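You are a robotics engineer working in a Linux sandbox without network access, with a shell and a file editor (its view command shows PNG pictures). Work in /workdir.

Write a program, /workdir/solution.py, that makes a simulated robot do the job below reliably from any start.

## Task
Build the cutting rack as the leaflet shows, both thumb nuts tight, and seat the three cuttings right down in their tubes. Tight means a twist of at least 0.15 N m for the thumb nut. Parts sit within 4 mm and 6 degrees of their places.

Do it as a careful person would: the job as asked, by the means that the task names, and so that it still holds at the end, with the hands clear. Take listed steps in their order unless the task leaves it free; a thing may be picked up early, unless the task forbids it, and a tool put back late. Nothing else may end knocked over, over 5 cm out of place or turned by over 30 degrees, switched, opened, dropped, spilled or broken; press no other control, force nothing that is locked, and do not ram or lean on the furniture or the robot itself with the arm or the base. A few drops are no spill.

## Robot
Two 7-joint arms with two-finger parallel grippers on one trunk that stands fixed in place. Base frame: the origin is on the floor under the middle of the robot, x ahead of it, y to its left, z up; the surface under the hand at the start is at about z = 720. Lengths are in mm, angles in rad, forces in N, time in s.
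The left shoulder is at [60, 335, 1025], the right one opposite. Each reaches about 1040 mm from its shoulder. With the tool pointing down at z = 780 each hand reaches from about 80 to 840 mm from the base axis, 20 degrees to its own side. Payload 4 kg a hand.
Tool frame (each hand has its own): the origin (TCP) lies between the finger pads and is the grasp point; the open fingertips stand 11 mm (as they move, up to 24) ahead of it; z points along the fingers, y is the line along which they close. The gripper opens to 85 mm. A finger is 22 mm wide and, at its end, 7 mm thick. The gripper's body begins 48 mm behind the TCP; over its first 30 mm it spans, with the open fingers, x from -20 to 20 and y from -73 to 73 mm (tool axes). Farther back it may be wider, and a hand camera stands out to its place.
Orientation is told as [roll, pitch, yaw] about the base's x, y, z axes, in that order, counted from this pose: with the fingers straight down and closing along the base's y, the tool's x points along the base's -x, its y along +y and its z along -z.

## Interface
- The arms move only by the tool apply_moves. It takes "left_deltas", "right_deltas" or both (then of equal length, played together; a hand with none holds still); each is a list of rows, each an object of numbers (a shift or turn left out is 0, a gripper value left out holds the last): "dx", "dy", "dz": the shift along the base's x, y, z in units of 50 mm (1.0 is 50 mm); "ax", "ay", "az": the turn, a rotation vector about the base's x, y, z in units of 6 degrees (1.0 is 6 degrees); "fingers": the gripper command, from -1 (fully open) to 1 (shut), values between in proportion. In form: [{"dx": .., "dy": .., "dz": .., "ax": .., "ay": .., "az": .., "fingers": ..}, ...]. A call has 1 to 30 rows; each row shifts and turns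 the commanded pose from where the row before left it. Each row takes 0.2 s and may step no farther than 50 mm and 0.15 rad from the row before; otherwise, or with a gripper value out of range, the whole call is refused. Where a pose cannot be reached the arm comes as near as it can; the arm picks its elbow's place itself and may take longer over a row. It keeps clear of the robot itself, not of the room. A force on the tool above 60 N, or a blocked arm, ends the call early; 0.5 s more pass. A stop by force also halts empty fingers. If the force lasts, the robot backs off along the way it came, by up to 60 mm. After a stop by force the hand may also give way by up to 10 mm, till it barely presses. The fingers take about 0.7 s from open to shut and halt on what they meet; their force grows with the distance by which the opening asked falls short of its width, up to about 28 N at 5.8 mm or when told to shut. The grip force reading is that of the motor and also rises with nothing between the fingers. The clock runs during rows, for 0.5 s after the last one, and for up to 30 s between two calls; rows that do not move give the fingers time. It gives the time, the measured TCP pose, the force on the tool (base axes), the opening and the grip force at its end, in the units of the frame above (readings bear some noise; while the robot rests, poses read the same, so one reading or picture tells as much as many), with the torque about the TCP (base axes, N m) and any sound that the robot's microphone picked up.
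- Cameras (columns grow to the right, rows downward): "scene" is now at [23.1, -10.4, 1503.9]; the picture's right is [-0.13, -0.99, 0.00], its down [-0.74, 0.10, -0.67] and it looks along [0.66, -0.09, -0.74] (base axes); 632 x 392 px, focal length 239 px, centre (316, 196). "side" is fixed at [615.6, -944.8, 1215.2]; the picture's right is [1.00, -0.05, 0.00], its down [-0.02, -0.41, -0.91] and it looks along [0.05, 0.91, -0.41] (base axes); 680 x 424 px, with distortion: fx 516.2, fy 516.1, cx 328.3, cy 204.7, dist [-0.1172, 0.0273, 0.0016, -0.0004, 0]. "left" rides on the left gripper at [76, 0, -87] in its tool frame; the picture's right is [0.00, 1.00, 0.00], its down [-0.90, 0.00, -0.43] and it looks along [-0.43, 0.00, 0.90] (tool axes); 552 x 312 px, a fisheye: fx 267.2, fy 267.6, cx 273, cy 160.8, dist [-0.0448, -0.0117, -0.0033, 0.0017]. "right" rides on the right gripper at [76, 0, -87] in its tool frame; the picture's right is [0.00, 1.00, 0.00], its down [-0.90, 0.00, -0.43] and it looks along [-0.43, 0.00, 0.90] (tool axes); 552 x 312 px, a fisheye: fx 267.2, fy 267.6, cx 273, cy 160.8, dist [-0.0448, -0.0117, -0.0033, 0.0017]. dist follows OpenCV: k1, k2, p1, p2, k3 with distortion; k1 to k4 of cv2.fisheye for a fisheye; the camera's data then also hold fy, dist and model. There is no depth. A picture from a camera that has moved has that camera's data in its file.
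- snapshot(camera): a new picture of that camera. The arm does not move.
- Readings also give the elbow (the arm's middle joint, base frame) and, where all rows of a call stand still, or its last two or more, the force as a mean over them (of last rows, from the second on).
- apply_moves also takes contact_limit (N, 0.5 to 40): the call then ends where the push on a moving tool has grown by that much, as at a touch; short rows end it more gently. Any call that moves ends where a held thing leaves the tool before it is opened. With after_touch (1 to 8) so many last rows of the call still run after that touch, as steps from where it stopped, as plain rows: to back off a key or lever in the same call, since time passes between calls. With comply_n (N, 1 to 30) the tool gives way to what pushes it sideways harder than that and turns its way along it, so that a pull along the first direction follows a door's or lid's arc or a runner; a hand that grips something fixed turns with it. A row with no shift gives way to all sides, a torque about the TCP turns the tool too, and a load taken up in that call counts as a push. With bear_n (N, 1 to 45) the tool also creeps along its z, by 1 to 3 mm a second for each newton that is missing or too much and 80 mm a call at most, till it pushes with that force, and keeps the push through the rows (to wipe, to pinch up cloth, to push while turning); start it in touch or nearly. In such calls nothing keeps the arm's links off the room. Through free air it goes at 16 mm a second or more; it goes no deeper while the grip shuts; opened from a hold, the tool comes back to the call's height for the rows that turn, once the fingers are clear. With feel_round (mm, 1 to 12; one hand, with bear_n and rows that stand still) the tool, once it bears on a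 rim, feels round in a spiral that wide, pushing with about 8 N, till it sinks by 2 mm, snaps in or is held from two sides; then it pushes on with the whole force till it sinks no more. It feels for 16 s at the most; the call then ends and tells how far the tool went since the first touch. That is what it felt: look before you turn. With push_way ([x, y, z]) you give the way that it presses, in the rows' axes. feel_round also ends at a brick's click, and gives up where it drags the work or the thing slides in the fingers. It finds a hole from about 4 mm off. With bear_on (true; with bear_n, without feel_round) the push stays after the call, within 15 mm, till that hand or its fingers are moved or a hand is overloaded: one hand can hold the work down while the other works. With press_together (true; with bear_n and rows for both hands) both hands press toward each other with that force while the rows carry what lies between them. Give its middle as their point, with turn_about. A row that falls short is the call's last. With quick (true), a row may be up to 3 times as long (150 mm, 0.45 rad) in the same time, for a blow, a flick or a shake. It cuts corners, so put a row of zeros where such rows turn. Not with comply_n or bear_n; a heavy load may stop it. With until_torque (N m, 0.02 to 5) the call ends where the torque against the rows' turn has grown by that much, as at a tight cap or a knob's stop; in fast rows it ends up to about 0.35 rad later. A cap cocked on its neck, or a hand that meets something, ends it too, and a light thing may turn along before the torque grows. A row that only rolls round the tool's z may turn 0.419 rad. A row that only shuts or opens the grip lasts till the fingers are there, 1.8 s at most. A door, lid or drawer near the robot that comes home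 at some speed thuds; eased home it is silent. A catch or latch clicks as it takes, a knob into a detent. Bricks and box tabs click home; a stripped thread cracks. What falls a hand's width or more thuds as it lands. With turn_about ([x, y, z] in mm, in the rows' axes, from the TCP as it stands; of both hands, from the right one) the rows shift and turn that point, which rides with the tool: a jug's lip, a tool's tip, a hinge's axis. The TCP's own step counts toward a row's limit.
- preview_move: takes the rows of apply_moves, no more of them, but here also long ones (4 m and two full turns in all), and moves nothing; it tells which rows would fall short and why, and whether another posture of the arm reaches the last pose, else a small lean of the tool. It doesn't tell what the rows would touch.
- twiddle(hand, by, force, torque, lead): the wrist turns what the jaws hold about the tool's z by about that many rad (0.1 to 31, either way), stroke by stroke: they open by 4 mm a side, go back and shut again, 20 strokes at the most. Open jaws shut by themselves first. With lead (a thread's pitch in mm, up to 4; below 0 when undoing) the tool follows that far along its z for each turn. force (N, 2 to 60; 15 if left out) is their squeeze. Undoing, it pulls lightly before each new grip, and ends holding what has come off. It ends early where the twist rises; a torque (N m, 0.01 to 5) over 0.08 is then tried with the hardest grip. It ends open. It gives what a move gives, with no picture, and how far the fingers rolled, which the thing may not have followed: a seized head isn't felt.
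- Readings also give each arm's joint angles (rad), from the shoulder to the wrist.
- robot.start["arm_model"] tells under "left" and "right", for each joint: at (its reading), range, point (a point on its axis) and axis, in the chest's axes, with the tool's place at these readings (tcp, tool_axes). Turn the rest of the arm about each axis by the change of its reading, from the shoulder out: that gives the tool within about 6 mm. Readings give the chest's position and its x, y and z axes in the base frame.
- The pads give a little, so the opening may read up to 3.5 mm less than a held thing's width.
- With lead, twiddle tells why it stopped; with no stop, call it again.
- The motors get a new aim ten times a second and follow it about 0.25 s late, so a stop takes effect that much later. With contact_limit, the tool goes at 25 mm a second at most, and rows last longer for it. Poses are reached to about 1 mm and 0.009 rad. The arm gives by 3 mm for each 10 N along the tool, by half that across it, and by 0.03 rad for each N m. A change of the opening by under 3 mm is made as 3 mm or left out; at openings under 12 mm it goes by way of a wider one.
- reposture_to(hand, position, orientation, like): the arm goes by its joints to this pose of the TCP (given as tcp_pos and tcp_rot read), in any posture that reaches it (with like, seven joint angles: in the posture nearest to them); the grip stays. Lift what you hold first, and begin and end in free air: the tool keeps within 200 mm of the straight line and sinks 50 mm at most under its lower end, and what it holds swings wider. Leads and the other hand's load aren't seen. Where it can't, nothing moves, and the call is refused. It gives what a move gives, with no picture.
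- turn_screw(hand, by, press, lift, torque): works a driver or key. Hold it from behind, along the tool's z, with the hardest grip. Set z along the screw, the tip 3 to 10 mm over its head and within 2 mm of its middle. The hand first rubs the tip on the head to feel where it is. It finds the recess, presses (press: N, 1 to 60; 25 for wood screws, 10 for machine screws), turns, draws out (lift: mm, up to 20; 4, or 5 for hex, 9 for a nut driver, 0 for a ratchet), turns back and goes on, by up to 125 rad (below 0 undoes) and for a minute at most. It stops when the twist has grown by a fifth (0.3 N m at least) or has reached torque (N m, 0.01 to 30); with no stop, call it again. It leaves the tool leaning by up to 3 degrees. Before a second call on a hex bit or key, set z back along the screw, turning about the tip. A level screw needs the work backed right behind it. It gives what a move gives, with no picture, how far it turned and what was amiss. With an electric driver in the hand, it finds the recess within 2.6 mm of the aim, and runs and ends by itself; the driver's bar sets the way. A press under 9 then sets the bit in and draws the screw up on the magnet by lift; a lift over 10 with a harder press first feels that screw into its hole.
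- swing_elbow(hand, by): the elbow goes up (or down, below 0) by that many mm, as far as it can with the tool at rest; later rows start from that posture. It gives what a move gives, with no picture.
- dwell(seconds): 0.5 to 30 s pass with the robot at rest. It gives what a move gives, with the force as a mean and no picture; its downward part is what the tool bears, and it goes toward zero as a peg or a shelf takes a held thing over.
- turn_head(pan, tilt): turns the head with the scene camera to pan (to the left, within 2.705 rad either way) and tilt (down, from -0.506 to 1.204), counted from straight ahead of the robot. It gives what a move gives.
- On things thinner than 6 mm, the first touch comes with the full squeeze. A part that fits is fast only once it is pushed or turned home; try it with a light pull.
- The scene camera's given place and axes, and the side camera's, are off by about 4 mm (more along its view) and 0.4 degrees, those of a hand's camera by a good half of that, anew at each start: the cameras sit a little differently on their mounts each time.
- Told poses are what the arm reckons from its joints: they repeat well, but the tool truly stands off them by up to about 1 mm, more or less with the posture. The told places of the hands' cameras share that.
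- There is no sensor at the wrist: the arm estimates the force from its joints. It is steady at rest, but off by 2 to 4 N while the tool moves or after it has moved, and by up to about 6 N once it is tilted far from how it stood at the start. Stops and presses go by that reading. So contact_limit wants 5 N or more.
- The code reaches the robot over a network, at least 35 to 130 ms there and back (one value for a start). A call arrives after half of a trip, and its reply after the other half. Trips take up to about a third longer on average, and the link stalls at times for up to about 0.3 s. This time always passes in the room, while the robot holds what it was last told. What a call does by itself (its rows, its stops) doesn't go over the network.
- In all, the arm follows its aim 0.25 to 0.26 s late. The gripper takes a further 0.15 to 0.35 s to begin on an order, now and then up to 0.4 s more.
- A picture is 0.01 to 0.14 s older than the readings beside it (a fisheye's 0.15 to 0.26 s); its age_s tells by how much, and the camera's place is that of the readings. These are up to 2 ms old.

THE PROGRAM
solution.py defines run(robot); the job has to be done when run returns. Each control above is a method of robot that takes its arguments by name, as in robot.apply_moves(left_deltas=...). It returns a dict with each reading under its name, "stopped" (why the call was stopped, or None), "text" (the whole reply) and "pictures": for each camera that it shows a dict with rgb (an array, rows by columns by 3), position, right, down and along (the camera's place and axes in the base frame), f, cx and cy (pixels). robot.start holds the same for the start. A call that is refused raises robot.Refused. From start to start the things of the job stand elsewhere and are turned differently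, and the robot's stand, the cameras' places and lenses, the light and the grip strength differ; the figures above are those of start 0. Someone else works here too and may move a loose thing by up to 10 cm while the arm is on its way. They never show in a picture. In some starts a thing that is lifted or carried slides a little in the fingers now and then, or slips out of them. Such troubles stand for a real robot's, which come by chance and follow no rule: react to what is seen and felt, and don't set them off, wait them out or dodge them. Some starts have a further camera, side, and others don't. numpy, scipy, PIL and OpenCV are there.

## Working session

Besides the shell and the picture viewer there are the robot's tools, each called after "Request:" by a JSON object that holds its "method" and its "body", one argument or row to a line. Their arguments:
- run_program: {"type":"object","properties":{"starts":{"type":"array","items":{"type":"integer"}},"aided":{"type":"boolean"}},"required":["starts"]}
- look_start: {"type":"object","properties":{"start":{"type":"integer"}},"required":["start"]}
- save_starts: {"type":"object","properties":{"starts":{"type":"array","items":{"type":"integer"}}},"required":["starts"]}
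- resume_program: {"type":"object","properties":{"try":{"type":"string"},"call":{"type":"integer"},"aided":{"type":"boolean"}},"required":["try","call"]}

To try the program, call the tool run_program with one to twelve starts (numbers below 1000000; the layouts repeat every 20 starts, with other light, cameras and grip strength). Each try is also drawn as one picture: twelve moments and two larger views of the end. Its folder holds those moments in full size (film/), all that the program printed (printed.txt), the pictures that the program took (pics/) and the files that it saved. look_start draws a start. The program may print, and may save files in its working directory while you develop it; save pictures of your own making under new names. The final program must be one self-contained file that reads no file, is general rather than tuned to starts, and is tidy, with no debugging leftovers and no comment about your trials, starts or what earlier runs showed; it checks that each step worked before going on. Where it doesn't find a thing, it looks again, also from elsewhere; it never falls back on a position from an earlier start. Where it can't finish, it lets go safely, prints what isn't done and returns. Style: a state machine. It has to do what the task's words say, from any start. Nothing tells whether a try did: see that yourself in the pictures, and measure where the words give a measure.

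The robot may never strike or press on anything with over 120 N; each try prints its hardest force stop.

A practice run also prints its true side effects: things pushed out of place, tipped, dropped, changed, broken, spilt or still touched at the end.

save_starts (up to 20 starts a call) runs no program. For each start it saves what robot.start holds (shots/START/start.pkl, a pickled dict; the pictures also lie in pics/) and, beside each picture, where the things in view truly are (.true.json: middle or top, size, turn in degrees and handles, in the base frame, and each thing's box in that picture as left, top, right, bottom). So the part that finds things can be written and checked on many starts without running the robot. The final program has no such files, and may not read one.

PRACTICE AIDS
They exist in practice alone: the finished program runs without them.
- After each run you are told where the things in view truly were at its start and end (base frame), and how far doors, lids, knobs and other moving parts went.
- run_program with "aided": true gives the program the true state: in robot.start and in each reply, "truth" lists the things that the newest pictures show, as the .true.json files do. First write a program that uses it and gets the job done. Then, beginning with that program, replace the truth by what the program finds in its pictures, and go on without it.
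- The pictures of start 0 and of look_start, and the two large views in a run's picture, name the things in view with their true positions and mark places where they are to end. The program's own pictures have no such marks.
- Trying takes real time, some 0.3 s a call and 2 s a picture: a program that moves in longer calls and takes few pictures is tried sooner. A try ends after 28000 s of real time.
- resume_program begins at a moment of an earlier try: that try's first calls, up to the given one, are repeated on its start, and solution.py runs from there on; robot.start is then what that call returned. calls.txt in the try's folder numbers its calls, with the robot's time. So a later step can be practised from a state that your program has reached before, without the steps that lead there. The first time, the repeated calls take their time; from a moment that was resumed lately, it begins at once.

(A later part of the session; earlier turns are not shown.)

```bash
cd /workdir && cat src/c_vision.py src/d_hands.py
```

```text
# -------------------------------------------------------------------- vision

WORK_AREA = lattice((270, 570, 0), (3, 3, 1)) + [750, -50, TABLE_HEIGHT]
NOISE = np.random.default_rng(0).standard_normal((2000, 6))


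def colour_mix(gains):
    """From red, green and blue to brightness and two colour differences."""
    mix = np.array([[0.3, 1.5, 0.5], [0.5, -1.5, 0.5], [0.2, 0.0, -1.0]])
    return (mix * [gains[0], gains[1], 1.0]).astype(np.float32)


def edge_strength(contrast):
    return contrast ** 2 / (contrast ** 2 + 0.1 ** 2)


def camera_pose(picture):
    pose = shift(*picture["position"])
    pose[:3, :3] = Rotation.from_matrix(np.c_[picture["right"], picture["down"], picture["along"]]).as_matrix()
    return pose


class View:
    """A hand camera's picture, with the camera's pose and what stands in its way."""

    def __init__(self, picture, pose, blockers=()):
        self.rgb = np.asarray(picture["rgb"])
        self.pose, self.eye = pose, pose[:3, 3]
        self.focal = np.array([picture["f"], picture["fy"]])
        self.centre = np.array([picture["cx"], picture["cy"]])
        self.bulge = [*picture["dist"][::-1], 1.0]
        self.blockers = list(blockers)
        self.light = cv2.GaussianBlur((self.rgb.astype(np.float32) / 255) ** 2.2 + 0.008, (0, 0), 0.6)
        rows, columns = np.nonzero(cv2.blur(self.rgb.max(2), (5, 5)) > 25)
        lit = np.zeros(self.rgb.shape[:2], np.uint8)
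        cv2.fillConvexPoly(lit, cv2.convexHull(np.c_[columns, rows].astype(np.int32)), 1)
        self.usable = ndimage.binary_erosion(lit, iterations=5).astype(np.float32)
        self.edge_maps, self.colours = {}, {}

    def project(self, points):
        local = (points - self.eye) @ self.pose[:3, :3]
        off_axis = np.maximum(np.hypot(local[..., 0], local[..., 1]), 1e-9)
        angle = np.arctan2(off_axis, local[..., 2])
        bent = angle * np.polyval(self.bulge, np.minimum(angle, 1.3) ** 2)
        return self.centre + self.focal * local[..., :2] * (bent / off_axis)[..., None]

    def jacobian(self, points):
        """Pixels per mm along the base's axes, as points x 2 x 3."""
        steps = self.project(points[:, None] + 0.1 * np.eye(3)) - self.project(points)[:, None]
        return steps.transpose(0, 2, 1) / 0.1

    @staticmethod
    def read(image, pixels):
        """The image's values at the pixels, zero outside it."""
        flat = pixels.reshape(-1, 2).astype(np.float32)
        grid = np.pad(flat, ((0, 512 - len(flat) % 512), (0, 0))).reshape(-1, 512, 2)
        values = cv2.remap(image, grid, None, cv2.INTER_LINEAR).reshape(-1, *image.shape[2:])
        return values[:len(flat)].reshape(pixels.shape[:-1] + image.shape[2:])

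    def sees(self, points, blockers=()):
        seen = self.read(self.usable, self.project(points)) > 0.99
        for model, pose in [*self.blockers, *blockers]:
            if seen.any():
                back = inverse(pose)
                seen[seen] = ~model.hides(apply(back, self.eye), apply(back, points[seen]), -0.5)
        return seen

    def edge_map(self, gains):
        """Per pixel, (a, b, c): an edge with normal angle t scores (a + b cos 2t + c sin 2t) squared."""
        if gains not in self.edge_maps:
            channels = np.log(cv2.GaussianBlur(self.light, (0, 0), 0.7)) @ colour_mix(gains)
            down, right = np.gradient(channels, axis=(0, 1))
            xx, xy, yy = (right * right).sum(2), (right * down).sum(2), (down * down).sum(2)
            energy = xx + yy + 1e-9
            scale = np.sqrt(edge_strength(np.sqrt(energy))) * self.usable / (2 * energy)
            self.edge_maps[gains] = np.dstack([energy, xx - yy, 2 * xy]) * scale[..., None]
        return self.edge_maps[gains]

    def classify(self, board, blockers=()):
        """Works out how likely each pixel shows each colour.

        Points on the pale board are the reference: its hue is taken where it is not overexposed.
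        """
        log = np.log(self.light)
        samples = self.read(log, self.project(board[self.sees(board + Z, blockers)]))
        if len(samples) < 30:
            samples = log.reshape(-1, 3)
        mid_tones = samples[np.argsort(np.abs(samples[:, 0] + 0.5))[:len(samples) // 8]]
        log = log - np.median(mid_tones - mid_tones[:, 2:], 0) - np.percentile(samples[:, 2], 85)
        feature = np.dstack([log[..., 0] - log[..., 1], log[..., 2] - log[..., 1], log[..., 1]])
        density = {name: np.exp(-0.5 * (((feature - np.float32(mean)) / np.float32(deviation)) ** 2).sum(2))
                   / np.float32(np.prod(deviation)) for name, (mean, deviation) in COLOURS.items()}
        scale = self.usable / (sum(density.values()) + 0.3)
        self.colours = {name: image * scale for name, image in density.items()}


class Edges:
    """The edges of a model at a pose, as they should appear in a view."""

    def __init__(self, model, pose, view, blockers=()):
        index = model.edges_seen_from(apply(inverse(pose), view.eye))
        self.index = index = index[view.sees(apply(pose, model.points[index]), blockers)]
        self.view = view
        self.points = apply(pose, model.points[index])
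        self.pixels = view.project(self.points)
        self.jacobian = view.jacobian(self.points)
        along = np.einsum("nij,nj->ni", self.jacobian, model.tangents[index] @ pose[:3, :3].T)
        self.along = unit(along)
        self.across = self.along[:, ::-1] * [1, -1]
        self.weights = np.minimum(norm(along) * model.lengths[index], 5.0)

    def motion(self, basis, pivot):
        """Pixels per shift along and per turn about the basis's axes, as points x 2 x 6."""
        turning = np.cross((self.points - pivot)[:, None], self.jacobian)
        return np.concatenate([self.jacobian @ basis, turning @ basis], 2)

    def confirmed(self, changes, basis, pivot, gains):
        """For each small change of the pose, the length of the edges that the picture confirms."""
        some = slice(None, None, 1 + len(self.points) // 120)
        moved = np.tensordot(changes, self.motion(basis, pivot)[some], (1, 2))
        nx, ny = self.across[some].T
        values = self.view.read(self.view.edge_map(gains), self.pixels[some] + moved)
        response = values[..., 0] + values[..., 1] * (nx * nx - ny * ny) + values[..., 2] * 2 * nx * ny
        return response ** 2 @ self.weights[some] * some.step

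    def steps_near(self, reach, gains):
        """Offsets across each edge at which the picture has a step, and their strengths."""
        offsets = np.arange(-reach - 1, reach + 1.01, 0.5)
        lines = self.pixels[:, None] + offsets[:, None] * self.across[:, None]
        profile = 1e-4 + sum(View.read(self.view.light, lines + side * self.along[:, None]) for side in (-1.2, 0, 1.2))
        profile /= profile.mean(1, keepdims=True)
        slope = norm((profile[:, 2:] - profile[:, :-2]) @ colour_mix(gains))
        before, here, after = slope[:, :-2], slope[:, 1:-1], slope[:, 2:]
        peak = (here > before) & (here >= after)
        between = 0.25 * (before - after) / np.minimum(before - 2 * here + after, -1e-9)
        strength = edge_strength(here / profile[:, 2:-2].mean(2))
        return offsets[2:-2] + np.where(peak, between, 0), np.where(peak, strength, 0)


def locate(model, guess, views, spread, blockers=(), gains=(1, 1), axes=np.eye(4), pivot=None):
    """Moves a model from a guessed pose until its edges lie on those in the views.

    spread holds the standard deviations of the guess: shifts along the given
    axes, then turns about them through the pivot. Returns the pose and its
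    support, the share of the model's visible edges that were found there.
    """
    pivot = apply(guess, model.centre) if pivot is None else pivot
    basis, spread = axes[:3, :3], np.array(spread, float)

    def changed(change):
        return shift(*basis @ change[:3]) @ turn(basis @ change[3:], pivot) @ guess

    sights = [Edges(model, guess, view, blockers) for view in views]
    length = sum(edges.weights.sum() for edges in sights)
    if length < 15:
        return guess, 0.0
    trials = NOISE * spread * 1.3
    for narrowing in (0.3, 0.1, 0):
        score = sum(edges.confirmed(trials, basis, pivot, gains) for edges in sights) / length
        best = trials[np.argsort(0.008 * ((trials / spread) ** 2).sum(1) - score)[:20]]
        trials = np.repeat(best, 30, 0) + NOISE[:600] * spread * narrowing
    change, prior = best[0], np.diag(1 / spread ** 2)
    for blur in (1.6, 1.0, 0.7):
        sights = [Edges(model, changed(change), view, blockers) for view in views]
        rows = np.concatenate([np.einsum("ni,nij->nj", edges.across, edges.motion(basis, pivot + basis @ change[:3]))
                               for edges in sights])
        offsets, strengths = map(np.concatenate, zip(*(edges.steps_near(np.ceil(2.5 * blur), gains) for edges in sights)))
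        weights = np.concatenate([edges.weights for edges in sights])
        step = np.zeros(6)
        for _ in range(8):
            match = strengths * np.exp(-0.5 * ((offsets - (rows @ step)[:, None]) / blur) ** 2)
            total = match.sum(1)
            aim = (match * offsets).sum(1) / np.maximum(total, 1e-9)
            trust = weights / 6 * total / (total + 0.3) / blur ** 2
            step = np.linalg.solve(rows.T @ (rows * trust[:, None]) + prior, rows.T @ (trust * aim) - prior @ change)
        change = change + step
    found = (strengths * np.exp(-0.5 * (offsets - (rows @ step)[:, None]) ** 2)).max(1)
    return changed(change), float(weights @ found / max(weights.sum(), 40))


def true_mount(picture, told_mount, opening):
    """Where a hand's camera really sits in the tool frame, going by the pads in its picture."""
    view, pads = View(picture, told_mount), pad_marks(opening)
    starts = [shift(*step) for step in lattice((4, 4, 0), (4, 4, 1)) @ told_mount[:3, :3].T]
    fits = [locate(pads, start, [view], [3] * 3 + [0.0035] * 3, pivot=view.eye) for start in starts]
    pose, support = max(fits, key=lambda fit: fit[1])
    return inverse(pose) @ told_mount, support


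def colour_share(kind, poses, views, maps, blockers):
    """For each pose, the share of the part's visible body that has its colours."""
    points = apply_each(poses, kind.inside)
    total, count = 0.0, 0.0
    for view, image in zip(views, maps):
        seen = view.sees(points.reshape(-1, 3), blockers).reshape(points.shape[:2])
        total = total + (view.read(image, view.project(points)) * seen).sum(1)
        count = count + seen.sum(1)
    return total / np.maximum(count, 0.6 * len(kind.inside))


def unclaimed_colours(kind, view, known):
    """Per pixel, how likely it shows a part of this kind other than the known ones."""
    image = sum(view.colours[name] for name in kind.colours)
    for model, pose in known:
        if model is kind.model:
            corners = apply(pose, model.corners)[:, None] + 4 * np.r_[np.eye(3), -np.eye(3)]
            cv2.fillConvexPoly(image, cv2.convexHull(view.project(corners).reshape(-1, 2).astype(np.int32)), 0)
    return image


def terrain(obstacles, level=np.inf):
    """A map of the heights, one pixel per mm, of the table and of all that reaches down to a level."""
    heights = np.full((1600, 1200), TABLE_HEIGHT, np.float32)
    bodies = [apply(pose, solid.corners) for model, pose in obstacles for solid in model.solids]
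    for corners in sorted(bodies, key=lambda corners: corners[:, 2].max()):
        if corners[:, 2].min() < level:
            outline = cv2.convexHull(np.round(corners[:, :2] + [0, 800]).astype(np.int32))
            cv2.fillConvexPoly(heights, outline, corners[:, 2].max())
    return heights


def height_above(heights, points):
    """How far the lowest of some points is above a map of heights."""
    return (points[..., 2] - View.read(heights, points[..., :2] + [0, 800])).min(-1)


def settle(kind, guess, views, maps, blockers):
    """Leans and shifts a guessed pose until the part rests low on what is under it and lies on its colours."""
    centre = kind.model.centre
    heights = ndimage.minimum_filter(terrain(blockers, apply(guess, centre)[2] + 15), 3)
    spread = np.r_[5, 5, 5, np.minimum(12 * kind.swings, 0.25)]
    trials = NOISE[:400] * spread
    for narrowing in (0.5, 0.3, 0.2, 0.1, 0):
        changes = np.tile(np.eye(4), (len(trials), 1, 1))
        changes[:, :3, :3], changes[:, :3, 3] = Rotation.from_rotvec(trials[:, 3:]).as_matrix(), trials[:, :3]
        poses = guess @ shift(*centre) @ changes @ shift(*-centre)
        poses[:, 2, 3] -= height_above(heights, apply_each(poses, kind.skin))
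        score = (colour_share(kind, poses, views, maps, blockers) - 0.01 * (poses[:, 2] @ [*centre, 1])
                 - 0.002 * ((trials / spread) ** 2).sum(1))
        best = np.argsort(-score)[:10]
        trials = np.repeat(trials[best], 15, 0) + NOISE[:150] * spread * narrowing
    return poses[best[0]]


def seed_poses(kind, rest, floor, views, maps, blockers):
    """The places and headings at which a part in this rest covers more of its colours than lie round it."""
    centre = apply(rest, kind.model.centre)
    places = floor + centre[2] * Z
    colours = [view.read(cv2.GaussianBlur(image, (0, 0), 2), view.project(places)) for view, image in zip(views, maps)]
    places = places[np.max(colours, 0) > 0.25]
    if not len(places):
        return
    sights = [view.sees(places, blockers) for view in views]
    sizes = [int(4 * kind.model.radius * view.focal[0] / norm(places - view.eye).min()) for view in views]
    contrasts = [image - 0.7 * cv2.blur(image, (size, size)) for image, size in zip(maps, sizes)]
    upright = abs(rest[2, 2]) > 0.99
    turns = 1 if upright and kind.round else int(np.clip(kind.model.radius / 2, 12, 36)) * (1 if upright else 2)
    for angle in np.arange(turns) * (np.pi if upright else 2 * np.pi) / turns - np.pi / 2:
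        pose = turn(angle * Z) @ shift(*-centre) @ rest
        points = places[:, None] + apply(pose, kind.inside[:24])
        share = sum(view.read(image, view.project(points)).mean(1) * seen
                    for view, image, seen in zip(views, contrasts, sights)) / (np.sum(sights, 0) + 0.3)
        for _ in range(max(6, 40 // turns)):
            best = share.argmax()
            yield share[best], shift(*places[best]) @ pose
            share[norm(places - places[best]) < 10] = 0


def search(kind, views, rests, floor, blockers=(), guesses=(), leaning=False):
    """The likeliest poses of a part over any of the floor's points, as (score, pose), best first.

    rests are poses on a floor at height zero; a leaning part may be well off them.
    """
    maps = [unclaimed_colours(kind, view, blockers) for view in views]
    seeds = [(1.0, -1, guess) for guess in guesses]
    seeds += [(share, k, pose) for k, rest in enumerate(rests) for share, pose in seed_poses(kind, rest, floor, views, maps, blockers)]
    tried, fits = [], []
    for share, k, seed in sorted(seeds, key=lambda seed: -seed[0]):
        centre = apply(seed, kind.model.centre)
        alike = sum(k == other and norm(centre - place) < max(kind.model.radius / 2, 25) for other, place in tried)
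        if share < 0.1 or alike >= (4 if leaning else 7) or len(tried) >= 30:
            continue
        tried.append((k, centre))
        starts = [(seed, (4, 4, 1, 0.02, 0.02, 0.07), np.eye(4))]
        if leaning:
            leaned = settle(kind, seed, views, maps, blockers)
            starts.append((leaned, np.r_[2, 2, 2, 2 * kind.swings], leaned))
        for start, spread, axes in starts:
            pose, support = locate(kind.model, start, views, spread, blockers, kind.gains, axes)
            fits.append((support * np.sqrt(colour_share(kind, pose[None], views, maps, blockers)[0]), pose))
    distinct = []
    for score, pose in sorted(fits, key=lambda fit: -fit[0]):
        if all(kind.model.distance(apply(inverse(other) @ pose, kind.inside)).min() > 0 for _, other in distinct):
            distinct.append((score, pose))
    return distinct


def mouth_evidence(pose, view, blockers):
    """How much a view speaks for a tube's mouth being where a pose has it; negative if against."""
    rings = apply(pose, MOUTH + lattice((1, 1, 3), (1, 1, 0.75))[:, None])
    sight, pixels = view.eye - rings.mean((0, 1)), view.project(rings)
    across = unit(np.roll(pixels, 1, 1) - np.roll(pixels, -1, 1))[..., ::-1] * [1, -1]
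    across *= max(2.5, 2.2 * view.focal[0] / norm(sight))
    seen = view.sees(apply(pose, MOUTH), blockers)
    inner, ring, outer = (view.read(np.log(view.light[..., 2]), pixels + side * across)[:, seen] for side in (-1, 0, 1))
    gleam = np.clip(ring - np.maximum(inner, outer), -0.15, 0.3).sum(1).max() / max(seen.sum(), 20)
    return max(gleam, 0.03) - 0.13 * (unit(sight) @ pose[:3, 2] > 0.45 and seen.mean() > 0.4)


def colours_on_leaflet(view):
    """The cuttings' colours from left to right in the leaflet's view from above, or None."""
    log = np.log(view.light)
    paper = (log.min(2) > np.log(0.4) + np.percentile(log.min(2), 99)) & (log[..., 2] - log[..., 0] > -0.7)
    sheets, count = ndimage.label(ndimage.binary_closing(paper, iterations=1))
    if not count:
        return None
    sheet = sheets == 1 + np.bincount(sheets.ravel())[1:].argmax()
    log = log - np.median(log[sheet], 0)
    figures, count = ndimage.label(ndimage.binary_opening(ndimage.binary_fill_holes(sheet) & ~sheet))
    for label in range(1, count + 1):
        rows, columns = np.nonzero(figures == label)
        if len(rows) < 200:
            continue
        middle, size, angle = cv2.minAreaRect(np.c_[columns, rows].astype(np.float32))
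        angle = np.radians(angle + 90 * (size[1] > size[0]))
        if len(rows) < 0.85 * size[0] * size[1] or not 1.9 < max(size) / min(size) < 4:
            continue
        along = np.array([np.cos(angle), np.sin(angle)])
        along *= np.sign(along @ (Y @ view.pose[:3, :2]))
        order = []
        for y in POCKETS:
            spot = norm(np.c_[columns, rows] - middle - along * max(size) * y / 224) < 0.06 * max(size)
            pixels = log[rows[spot], columns[spot]]
            red, green, blue = pixels[pixels.sum(1) >= np.median(pixels.sum(1))].mean(0)
            order.append(min(INKS, key=lambda ink: norm(np.subtract(INKS[ink], (red - green, blue - green)))))
        if set(order) == set(INKS):
            return order
    return None


# --------------------------------------------------------------------- hands

WRIST = 309.5  # from the TCP back to the middle of the wrist
REACH = 733.0  # from the shoulder to the middle of the wrist
PARKING_PLACE = np.array([450, 390, 1000])  # of the left hand; the right one's is mirrored
PARKING_JOINTS = [-0.7, 0.5, -0.9, 1.6, 0.4, 1.3, 0.0]


class Setback(Exception):
    """A check has failed."""


def tool_pose(position, lean, yaw):
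    """The tool pointing down, turned about the vertical, then leaned by a rotation vector."""
    return shift(*position) @ turn(lean) @ turn(yaw * Z) @ DOWN


def yaw_of(tool):
    return np.arctan2(-tool[..., 1, 0] - tool[..., 0, 1], tool[..., 1, 1] - tool[..., 0, 0])


def rows_through(poses, stride, spin=0.145):
    """The rows of apply_moves that lead from the first pose through the others."""
    rows = []
    for start, end in zip(poses, poses[1:]):
        step, rotation = (end - start)[:3, 3], rotation_between(start, end)
        count = int(max(norm(step) / stride, norm(rotation) / spin)) + 1
        values = np.r_[step / 50, rotation / np.radians(6)] / count
        rows += [dict(zip(("dx", "dy", "dz", "ax", "ay", "az"), map(float, values))) for _ in range(count)]
    return rows


class Hand:
    """One arm with its gripper and its camera."""

    def __init__(self, robot, name):
        self.robot, self.name = robot, name
        self.side = 1 if name == "left" else -1
        self.middle_yaw = 2.6 * self.side  # here the last joint is in the middle of its range
        self.shoulder = np.array([60, 330 * self.side, 0]) + robot.start["chest position"]
        self.parking = tool_pose(PARKING_PLACE * [1, self.side, 1], 0 * Z, self.middle_yaw)
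        self.ruled_out = []  # poses that the arm has failed to reach
        self.take_readings(robot.start)
        self.told_mount = inverse(self.pose) @ camera_pose(robot.start["pictures"][name])
        self.mount, self.mount_support = self.told_mount, 0.0

    def take_readings(self, reply):
        self.pose = shift(*reply[self.name + "_tcp_pos"])
        self.pose[:3, :3] = Rotation.from_euler("xyz", reply[self.name + "_tcp_rot"]).as_matrix() @ DOWN[:3, :3]
        self.opening = reply[self.name + "_gripper_width"]
        self.holding = self.opening > 1.5 and reply[self.name + "_grip_force"] > 12
        self.joints = np.array(reply[self.name + "_joint angles"])

    def call(self, control, **arguments):
        try:
            reply = getattr(self.robot, control)(**arguments)
        except self.robot.Refused as refusal:
            raise Setback(f"the robot refused {control}: {refusal}")
        self.take_readings(reply)
        return reply

    def play(self, rows, **options):
        """Plays rows; tells why they were stopped, if they were."""
        was_holding = self.holding
        stopped = self.call("apply_moves", **{self.name + "_deltas": rows}, **options)["stopped"]
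        if was_holding and not self.holding and "fingers" not in rows[0]:
            raise Setback("the part slipped out of the fingers")
        return stopped

    def follow(self, poses, stride, **options):
        rows = rows_through([self.pose, *poses], stride) + [{}]
        for first in range(0, len(rows), 30):
            stopped = self.play(rows[first:first + 30], **options)
            if stopped:
                return stopped
        return None

    def move(self, poses, stride=40.0, exact=True):
        """Moves through free air, with a second go at the last pose if the first one misses it."""
        for path in (poses, poses[-1:]):
            stopped = self.follow(path, stride)
            if stopped:
                raise Setback(stopped)
            miss, skew = norm((self.pose - poses[-1])[:3, 3]), norm(rotation_between(self.pose, poses[-1]))
            if miss < 6 and skew < 0.05 or not exact:
                return
            if miss > 25 or skew > 0.2:
                break
        self.ruled_out.append(poses[-1])
        raise Setback("the arm fell short")

    def creep(self, *poses, force=7.0):
        """Moves slowly through the poses until the tool meets that force."""
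        self.follow(poses, 3.0, contact_limit=force)

    def feel_down(self):
        """Presses down lightly and circles until the held part sinks in."""
        self.play([{}, {}], bear_n=8, feel_round=3, push_way=[0, 0, -1])

    def wipe(self, way):
        """Drags the fingertips along under a light push."""
        self.play(rows_through([self.pose, shift(*way) @ self.pose], 4.0), bear_n=7)

    def set_fingers(self, opening):
        if abs(opening - self.opening) > 2:
            self.play([{"fingers": float(np.clip(1 - 2 * opening / FULL_OPENING, -1, 1))}])

    def is_parked(self):
        return norm((self.pose - self.parking)[:3, 3]) < 5

    def park(self):
        """Goes by the joints to the parking pose, which also undoes any drift of the arm's posture."""
        angles = Rotation.from_matrix((self.parking @ DOWN)[:3, :3]).as_euler("xyz")
        self.call("reposture_to", hand=self.name, position=self.parking[:3, 3].tolist(),
                  orientation=angles.tolist(), like=PARKING_JOINTS)

    def look(self):
        picture = self.robot.snapshot(camera=self.name)["pictures"][self.name]
        if self.mount_support < 0.8 and self.opening > FULL_OPENING - 2:
            mount, support = true_mount(picture, self.told_mount, self.opening)
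            if support > max(self.mount_support, 0.5):
                self.mount, self.mount_support = mount, support
        return View(picture, self.pose @ self.mount, [(finger_shade(round(self.opening)), self.pose)])

    def glide(self, goals, stride=25.0):
        """Poses from here through the goals, turning the way that keeps the last joint in its range."""
        nears = [self.middle_yaw - self.side * self.joints[6]] + [self.middle_yaw] * len(goals)
        stops = [np.r_[pose[:3, 3], swing(-Z, pose[:3, 2]), nearest_angle(yaw_of(pose), near)]
                 for pose, near in zip([self.pose, *goals], nears)]
        poses = []
        for start, end in zip(stops, stops[1:]):
            change = end - start
            count = int(max(norm(change[:3]), 175 * (norm(change[3:6]) + abs(change[6]))) / stride) + 1
            poses += [tool_pose(values[:3], values[3:6], values[6]) for values in np.linspace(start, end, count + 1)]
        return poses

    def within_reach(self, pose):
        """The pose, drawn level toward the shoulder if the arm is too short for it."""
        arm = pose[:3, 3] - WRIST * pose[:3, 2] - self.shoulder
        excess = norm(arm[:2]) - np.sqrt(max((REACH + 1) ** 2 - arm[2] ** 2, 0))
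        return shift(*-max(excess, 0) * unit(arm[:2])) @ pose

    def reaches(self, *goals):
        """Asks the robot whether the arm gets through these poses."""
        rows = rows_through([self.within_reach(pose) for pose in self.glide(goals, stride=100)], 200, spin=1)
        return "every row is in reach" in self.robot.preview_move(**{self.name + "_deltas": rows})["text"]

    def strain(self, tools):
        """How awkward each tool pose is for the arm and its camera; infinite where it is out of the question."""
        position, forward = tools[..., :3, 3], tools[..., :3, 2]
        stretch = norm(position - WRIST * forward - self.shoulder)
        outward = unit((position - self.shoulder) * [1, 1, 0])
        ahead, aside = (forward * outward).sum(-1), np.cross(outward, forward)[..., 2]
        twist = np.abs(nearest_angle(yaw_of(tools) - self.middle_yaw, 0))
        sight = tools[..., 2, :3] @ unit(15 * Z - self.told_mount[:3, 3])
        cost = (np.maximum(stretch - 690, 0) / 100 + 3 * np.minimum(ahead, 0) ** 2 + aside ** 2
                + 0.05 * twist ** 2 + (1 + sight))
        possible = (stretch < REACH) & (stretch > 300) & (ahead > -0.6) & (forward[..., 2] < 0.3) & (twist < 2.7)
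        for pose in self.ruled_out:
            possible &= (norm(position - pose[:3, 3]) > 40) | ((tools[..., :3, :3] * pose[:3, :3]).sum((-1, -2)) < 2.94)
        return np.where(possible, cost, np.inf)
```

```bash
cd /workdir && cat src/e_planning.py src/f_scene.py
```

```text
# ------------------------------------------------------------------ planning

STANDOFF = 45.0  # how far back along the tool the hand stops to look
TRAVEL_MARGIN = 12

Plan = namedtuple("Plan", "cost hand grasp start goal pick place")


def clearances(points, obstacles):
    """How near each point comes to the table or to one of the (model, pose) pairs, up to 20 mm."""
    least = np.minimum(points[..., 2] - TABLE_HEIGHT, 20.0)
    for model, pose in obstacles:
        local = apply(inverse(pose), points)
        close = ((local > model.low - 20) & (local < model.high + 20)).all(-1)
        if close.any():
            least[close] = np.minimum(least[close], model.distance(local[close]))
    return least


def room_at(tool, width, play, obstacles):
    """The hand's clearance while it comes to a part open and rises with it shut."""
    opened = apply(tool, hand_cloud(round(min(width + play, FULL_OPENING))))
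    shut = apply(tool, hand_cloud(round(width)))
    swept = [opened - back * tool[:3, 2] for back in (0, STANDOFF / 2, STANDOFF)] + [shut + up * Z for up in (1, 20, 45)]
    return clearances(np.concatenate(swept), obstacles).min()


def roomy_opening(tool, width, obstacles):
    """The widest opening that keeps the fingers as clear as they can be."""
    rooms = [room_at(tool, width, play, obstacles) for play in PLAYS]
    return min(FULL_OPENING, width + next(play for play, room in zip(PLAYS, rooms) if room >= min(5, rooms[-1])))


def stances(hand, kind, pose, holds, obstacles):
    """Tool poses for each grasp and each like turn of a part, and their strains; infinite where plainly blocked."""
    alike = np.array([pose @ turn(2 * np.pi * k / kind.turns * Z) for k in range(kind.turns)])
    tools = alike @ np.array([grasp.pose for grasp in holds])[:, None]
    strain = np.maximum(hand.strain(tools), hand.strain(shift(z=kind.entry + 5) @ tools))
    lowest = (tools[..., 2, :3] @ HAND_BODY.corners.T).min(-1) + tools[..., 2, 3]
    strain[lowest < TABLE_HEIGHT + BOARD_THICKNESS] = np.inf
    openings = [grasp.width + PLAYS[-1] for grasp in holds]
    tips = np.array([rectangle(8, opening / 2 + 6, z=fingertip(opening)) for opening in openings])
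    possible = np.isfinite(strain)
    blocked = clearances(apply_each(tools, tips[:, None])[possible], obstacles).min(-1) < 0.5
    strain[possible] += np.where(blocked, np.inf, 0)
    return tools, strain


def best_stance(tools, strains, width, obstacles):
    """The least costly of some tool poses that has room, as (cost, pose)."""
    best = np.inf, None
    for k in np.argsort(strains):
        if strains[k] >= best[0]:
            break
        room = room_at(tools[k], width, PLAYS[-1], obstacles)
        cost = strains[k] + 0.3 * max(3 - room, 0)
        if room > 0.5 and cost < best[0]:
            best = cost, tools[k]
    return best


def plan_transfer(hands, kind, holds, start, goal, obstacles):
    """The best hand and grasp to take a part from one pose to another, or None."""
    options = []
    for hand in hands:
        ends = [stances(hand, kind, pose, holds, obstacles) for pose in (start, goal)]
        for k, grasp in enumerate(holds):
            bound = grasp.cost + sum(strains[k].min() for _, strains in ends)
            options.append((bound, hand, grasp, [(tools[k], strains[k]) for tools, strains in ends]))
    best = Plan(np.inf, *[None] * 6)
    for bound, hand, grasp, ends in sorted(options, key=lambda option: option[0]):
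        if bound >= best.cost:
            break
        pick_cost, pick = best_stance(*ends[0], grasp.width, obstacles)
        if pick is not None:
            place_cost, place = best_stance(*ends[1], grasp.width, obstacles)
            if grasp.cost + pick_cost + place_cost < best.cost:
                best = Plan(grasp.cost + pick_cost + place_cost, hand, grasp, start, goal, pick, place)
    return best if best.hand else None


def layings(kind, spots, obstacles):
    """Poses in which a part lies clear on one of some spots, those with its top toward the robot first."""
    for spot, angle, rest in product(spots, (0, 0.8, -0.8, 1.6, -1.6, np.pi), kind.rests):
        facing = turn((np.pi + angle - np.arctan2(rest[1, 2], rest[0, 2])) * Z) @ rest
        pose = shift(*spot - apply(facing, kind.model.centre) * [1, 1, 0]) @ facing
        if clearances(apply(pose, kind.skin), obstacles[1:]).min() > 10:
            yield pose


def plan_laying(hands, kind, start, spots, seat, obstacles):
    """A transfer that lays a part on a free spot, from where it can go to its seat, or None."""
    for goal in layings(kind, spots, obstacles):
        plan = plan_transfer(hands, kind, kind.holds + kind.rescues, start, goal, obstacles)
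        if plan and plan_transfer(hands, kind, kind.holds, goal, seat, obstacles):
            return plan
    return None


def plan_nudge(hands, kind, pose, spot, obstacles):
    """A hand, a pose for its shut fingertips on top of a part, and a way to drag it into the open; or None."""
    skin, centre = apply(pose, kind.skin), apply(pose, kind.model.centre)
    way = max(circle(35, sides=16), key=lambda way: 0.03 * way @ unit(spot - centre) + sum(
        np.sort(clearances(skin + share * way, obstacles[1:]))[:20].mean() for share in (0.3, 1)))
    top = [*centre[:2], skin[norm((skin - centre)[:, :2]) < 15, 2].max()]
    tools = np.array([tool_pose(top, lean, yaw) @ shift(z=-fingertip(0))
                      for lean in lattice((0.6, 0.6, 0), (0.2, 0.2, 1)) for yaw in np.arange(8) * np.pi / 4])
    options = [(*best_stance(tools, hand.strain(tools) + 1 + tools[:, 2, 2], 0, obstacles), hand) for hand in hands]
    _, tool, hand = min(options, key=lambda option: option[0])
    return None if tool is None else (hand, tool, way)


def least_lifts(hand, poses, cloud, obstacles):
    """How far each tool pose has to be raised for some points in its frame to pass over everything."""
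    heights = ndimage.maximum_filter(terrain(obstacles), 2 * TRAVEL_MARGIN + 1) + TRAVEL_MARGIN
    lifts = np.zeros(len(poses))
    for _ in range(3):
        raised = np.array([hand.within_reach(shift(z=lift) @ pose) for pose, lift in zip(poses, lifts)])
        lifts += np.maximum(-height_above(heights, apply_each(raised, cloud)), 0)
    return lifts


def route(hand, goal, load, obstacles):
    """Poses from the hand to the goal that rise over whatever is in the way.

    load holds points of what is carried, in the tool frame.
    """
    cloud, poses = np.r_[hand_cloud(round(hand.opening)), load], hand.glide([goal])
    lifts = ndimage.maximum_filter1d(least_lifts(hand, poses, cloud, obstacles), 3)
    lifts = np.minimum(np.maximum.accumulate(lifts), np.maximum.accumulate(lifts[::-1])[::-1])
    return [hand.within_reach(shift(z=lift) @ pose) for pose, lift in zip(poses + [goal], [*lifts, 0])]


# --------------------------------------------------------------------- scene

LEAST_SCORE = 0.3
LEAST_PROMISE = 0.12  # from here on a find is worth a closer look


class Part:
    def __init__(self, kind):
        self.kind = kind
        self.pose = None  # None while its whereabouts are unknown
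        self.home = None  # its pose as supplied
        self.last_seen = WORK_AREA.mean(0)
        self.strayed = False
        self.false_leads = []  # places where a closer look did not find it

    def lose(self, pose):
        self.pose, self.last_seen, self.strayed = None, apply(pose, self.kind.model.centre), True

    def promise(self, find):
        """A find's score, with more trust in what is near where the part was lost and has not misled before."""
        score, centre = find[0], apply(find[1], self.kind.model.centre)
        doubts = sum(norm(centre - place) < 20 for place in self.false_leads)
        return score * 0.7 ** doubts * np.exp(-norm((centre - self.last_seen)[:2]) / 600)


class Scene:
    """What is known to be on the table."""

    def __init__(self):
        self.base = None
        self.fixtures = []
        self.parts = [Part(kind) for kind, count in SUPPLY.items() for _ in range(count)]

    def missing(self):
        return [part for part in self.parts if part.pose is None]

    def obstacles(self, without=None):
        return self.fixtures + [(part.kind.model, part.pose) for part in self.parts
                                if part.pose is not None and part is not without]

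    def board_points(self, margin=0.0):
        model, pose = self.fixtures[0]
        points = WORK_AREA + BOARD_THICKNESS * Z
        return points[model.distance(apply(inverse(pose), points) * [1, 1, 0] - Z) < margin]

    def resting_places(self):
        """Points on the table round the board, on the board, on the base and on the rail."""
        places = [self.board_points(35) - BOARD_THICKNESS * Z]
        for model, pose in self.fixtures[:2] + [item for item in self.obstacles() if item[0] is RAIL.model]:
            top = WORK_AREA * [1, 1, 0] + apply(pose, model.corners)[:, 2].max() * Z
            places.append(top[model.distance(apply(inverse(pose), top - 2 * Z)) < 0])
        places = np.concatenate(places)
        covered = [model.distance(apply(inverse(pose), places + 4 * Z)) < 0 for model, pose in self.fixtures[:2]]
        return places[~np.any(covered, 0)]

    def free_spots(self, part):
        """Places on the board with room round them, near the robot and the rack, best first."""
        points = self.board_points(-0.5)[::7]
        room = np.min([model.distance(apply(inverse(pose), points + 5 * Z)) for model, pose in self.obstacles(part)[1:]], 0)
        room = np.minimum(room, points[:, 0] - points[:, 0].min() + 10)
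        merit = np.minimum(room, 70) - 0.15 * np.maximum(points[:, 0] - 660, 0) - 0.03 * np.abs(points[:, 1])
        spots = []
        for _ in range(3):
            spots.append(points[merit.argmax()])
            merit[norm(points - spots[-1]) < 70] = -np.inf
        return spots

    def classify(self, views):
        for view in views:
            view.classify((self.board_points(-0.5) if self.fixtures else WORK_AREA)[::3], self.obstacles()[1:])

    def find_base(self, views):
        self.classify(views)
        found = search(BASE, views, [shift(z=BASE.stand)], WORK_AREA + BOARD_THICKNESS * Z)
        if found and found[0][0] > 0.5:
            pose = found[0][1]
            self.base = placed(turn(nearest_angle(2 * heading(pose), 0) / 2 * Z), pose[:3, 3])
            self.fixtures = [(BASE.holder, self.base @ shift(z=-BASE.stand)), (BASE.model, self.base)]

    def find_supplied(self, views):
        """Looks for the missing parts as they are supplied, standing on the board or in holders."""
        self.classify(views)
        for part in self.missing():
            kind = part.kind
            finds = search(kind, views, [shift(z=kind.stand)], self.board_points(), self.obstacles())
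            pose = next((pose for score, pose in finds if score > LEAST_SCORE and self.has_room(kind, pose)), None)
            part.pose = part.home = pose
            if pose is not None and kind.holder:
                facing = self.base if kind.round else turn(heading(pose) * Z)
                self.fixtures.append((kind.holder, placed(facing, pose[:3, 3] - kind.stand * Z)))

    def find_fallen(self, kind, views, around, within, guesses):
        """The poses in which a part may lie near a place, as (score, pose), best first."""
        self.classify(views)
        places = self.resting_places()
        places = places[norm((places - around)[:, :2]) < within]
        finds = search(kind, views, kind.rests + kind.props, places, self.obstacles(), guesses, leaning=True)
        return [(score, pose) for score, pose in finds if self.has_room(kind, pose)]

    def has_room(self, kind, pose):
        """Whether a pose keeps off the known parts, but for what goes through their holes."""
        return all((part.kind.model.distance(apply(inverse(part.pose) @ pose, kind.inside)) < 0).mean()
                   < (0.05 if part.kind is kind else 0.5) for part in self.parts if part.pose is not None)
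```

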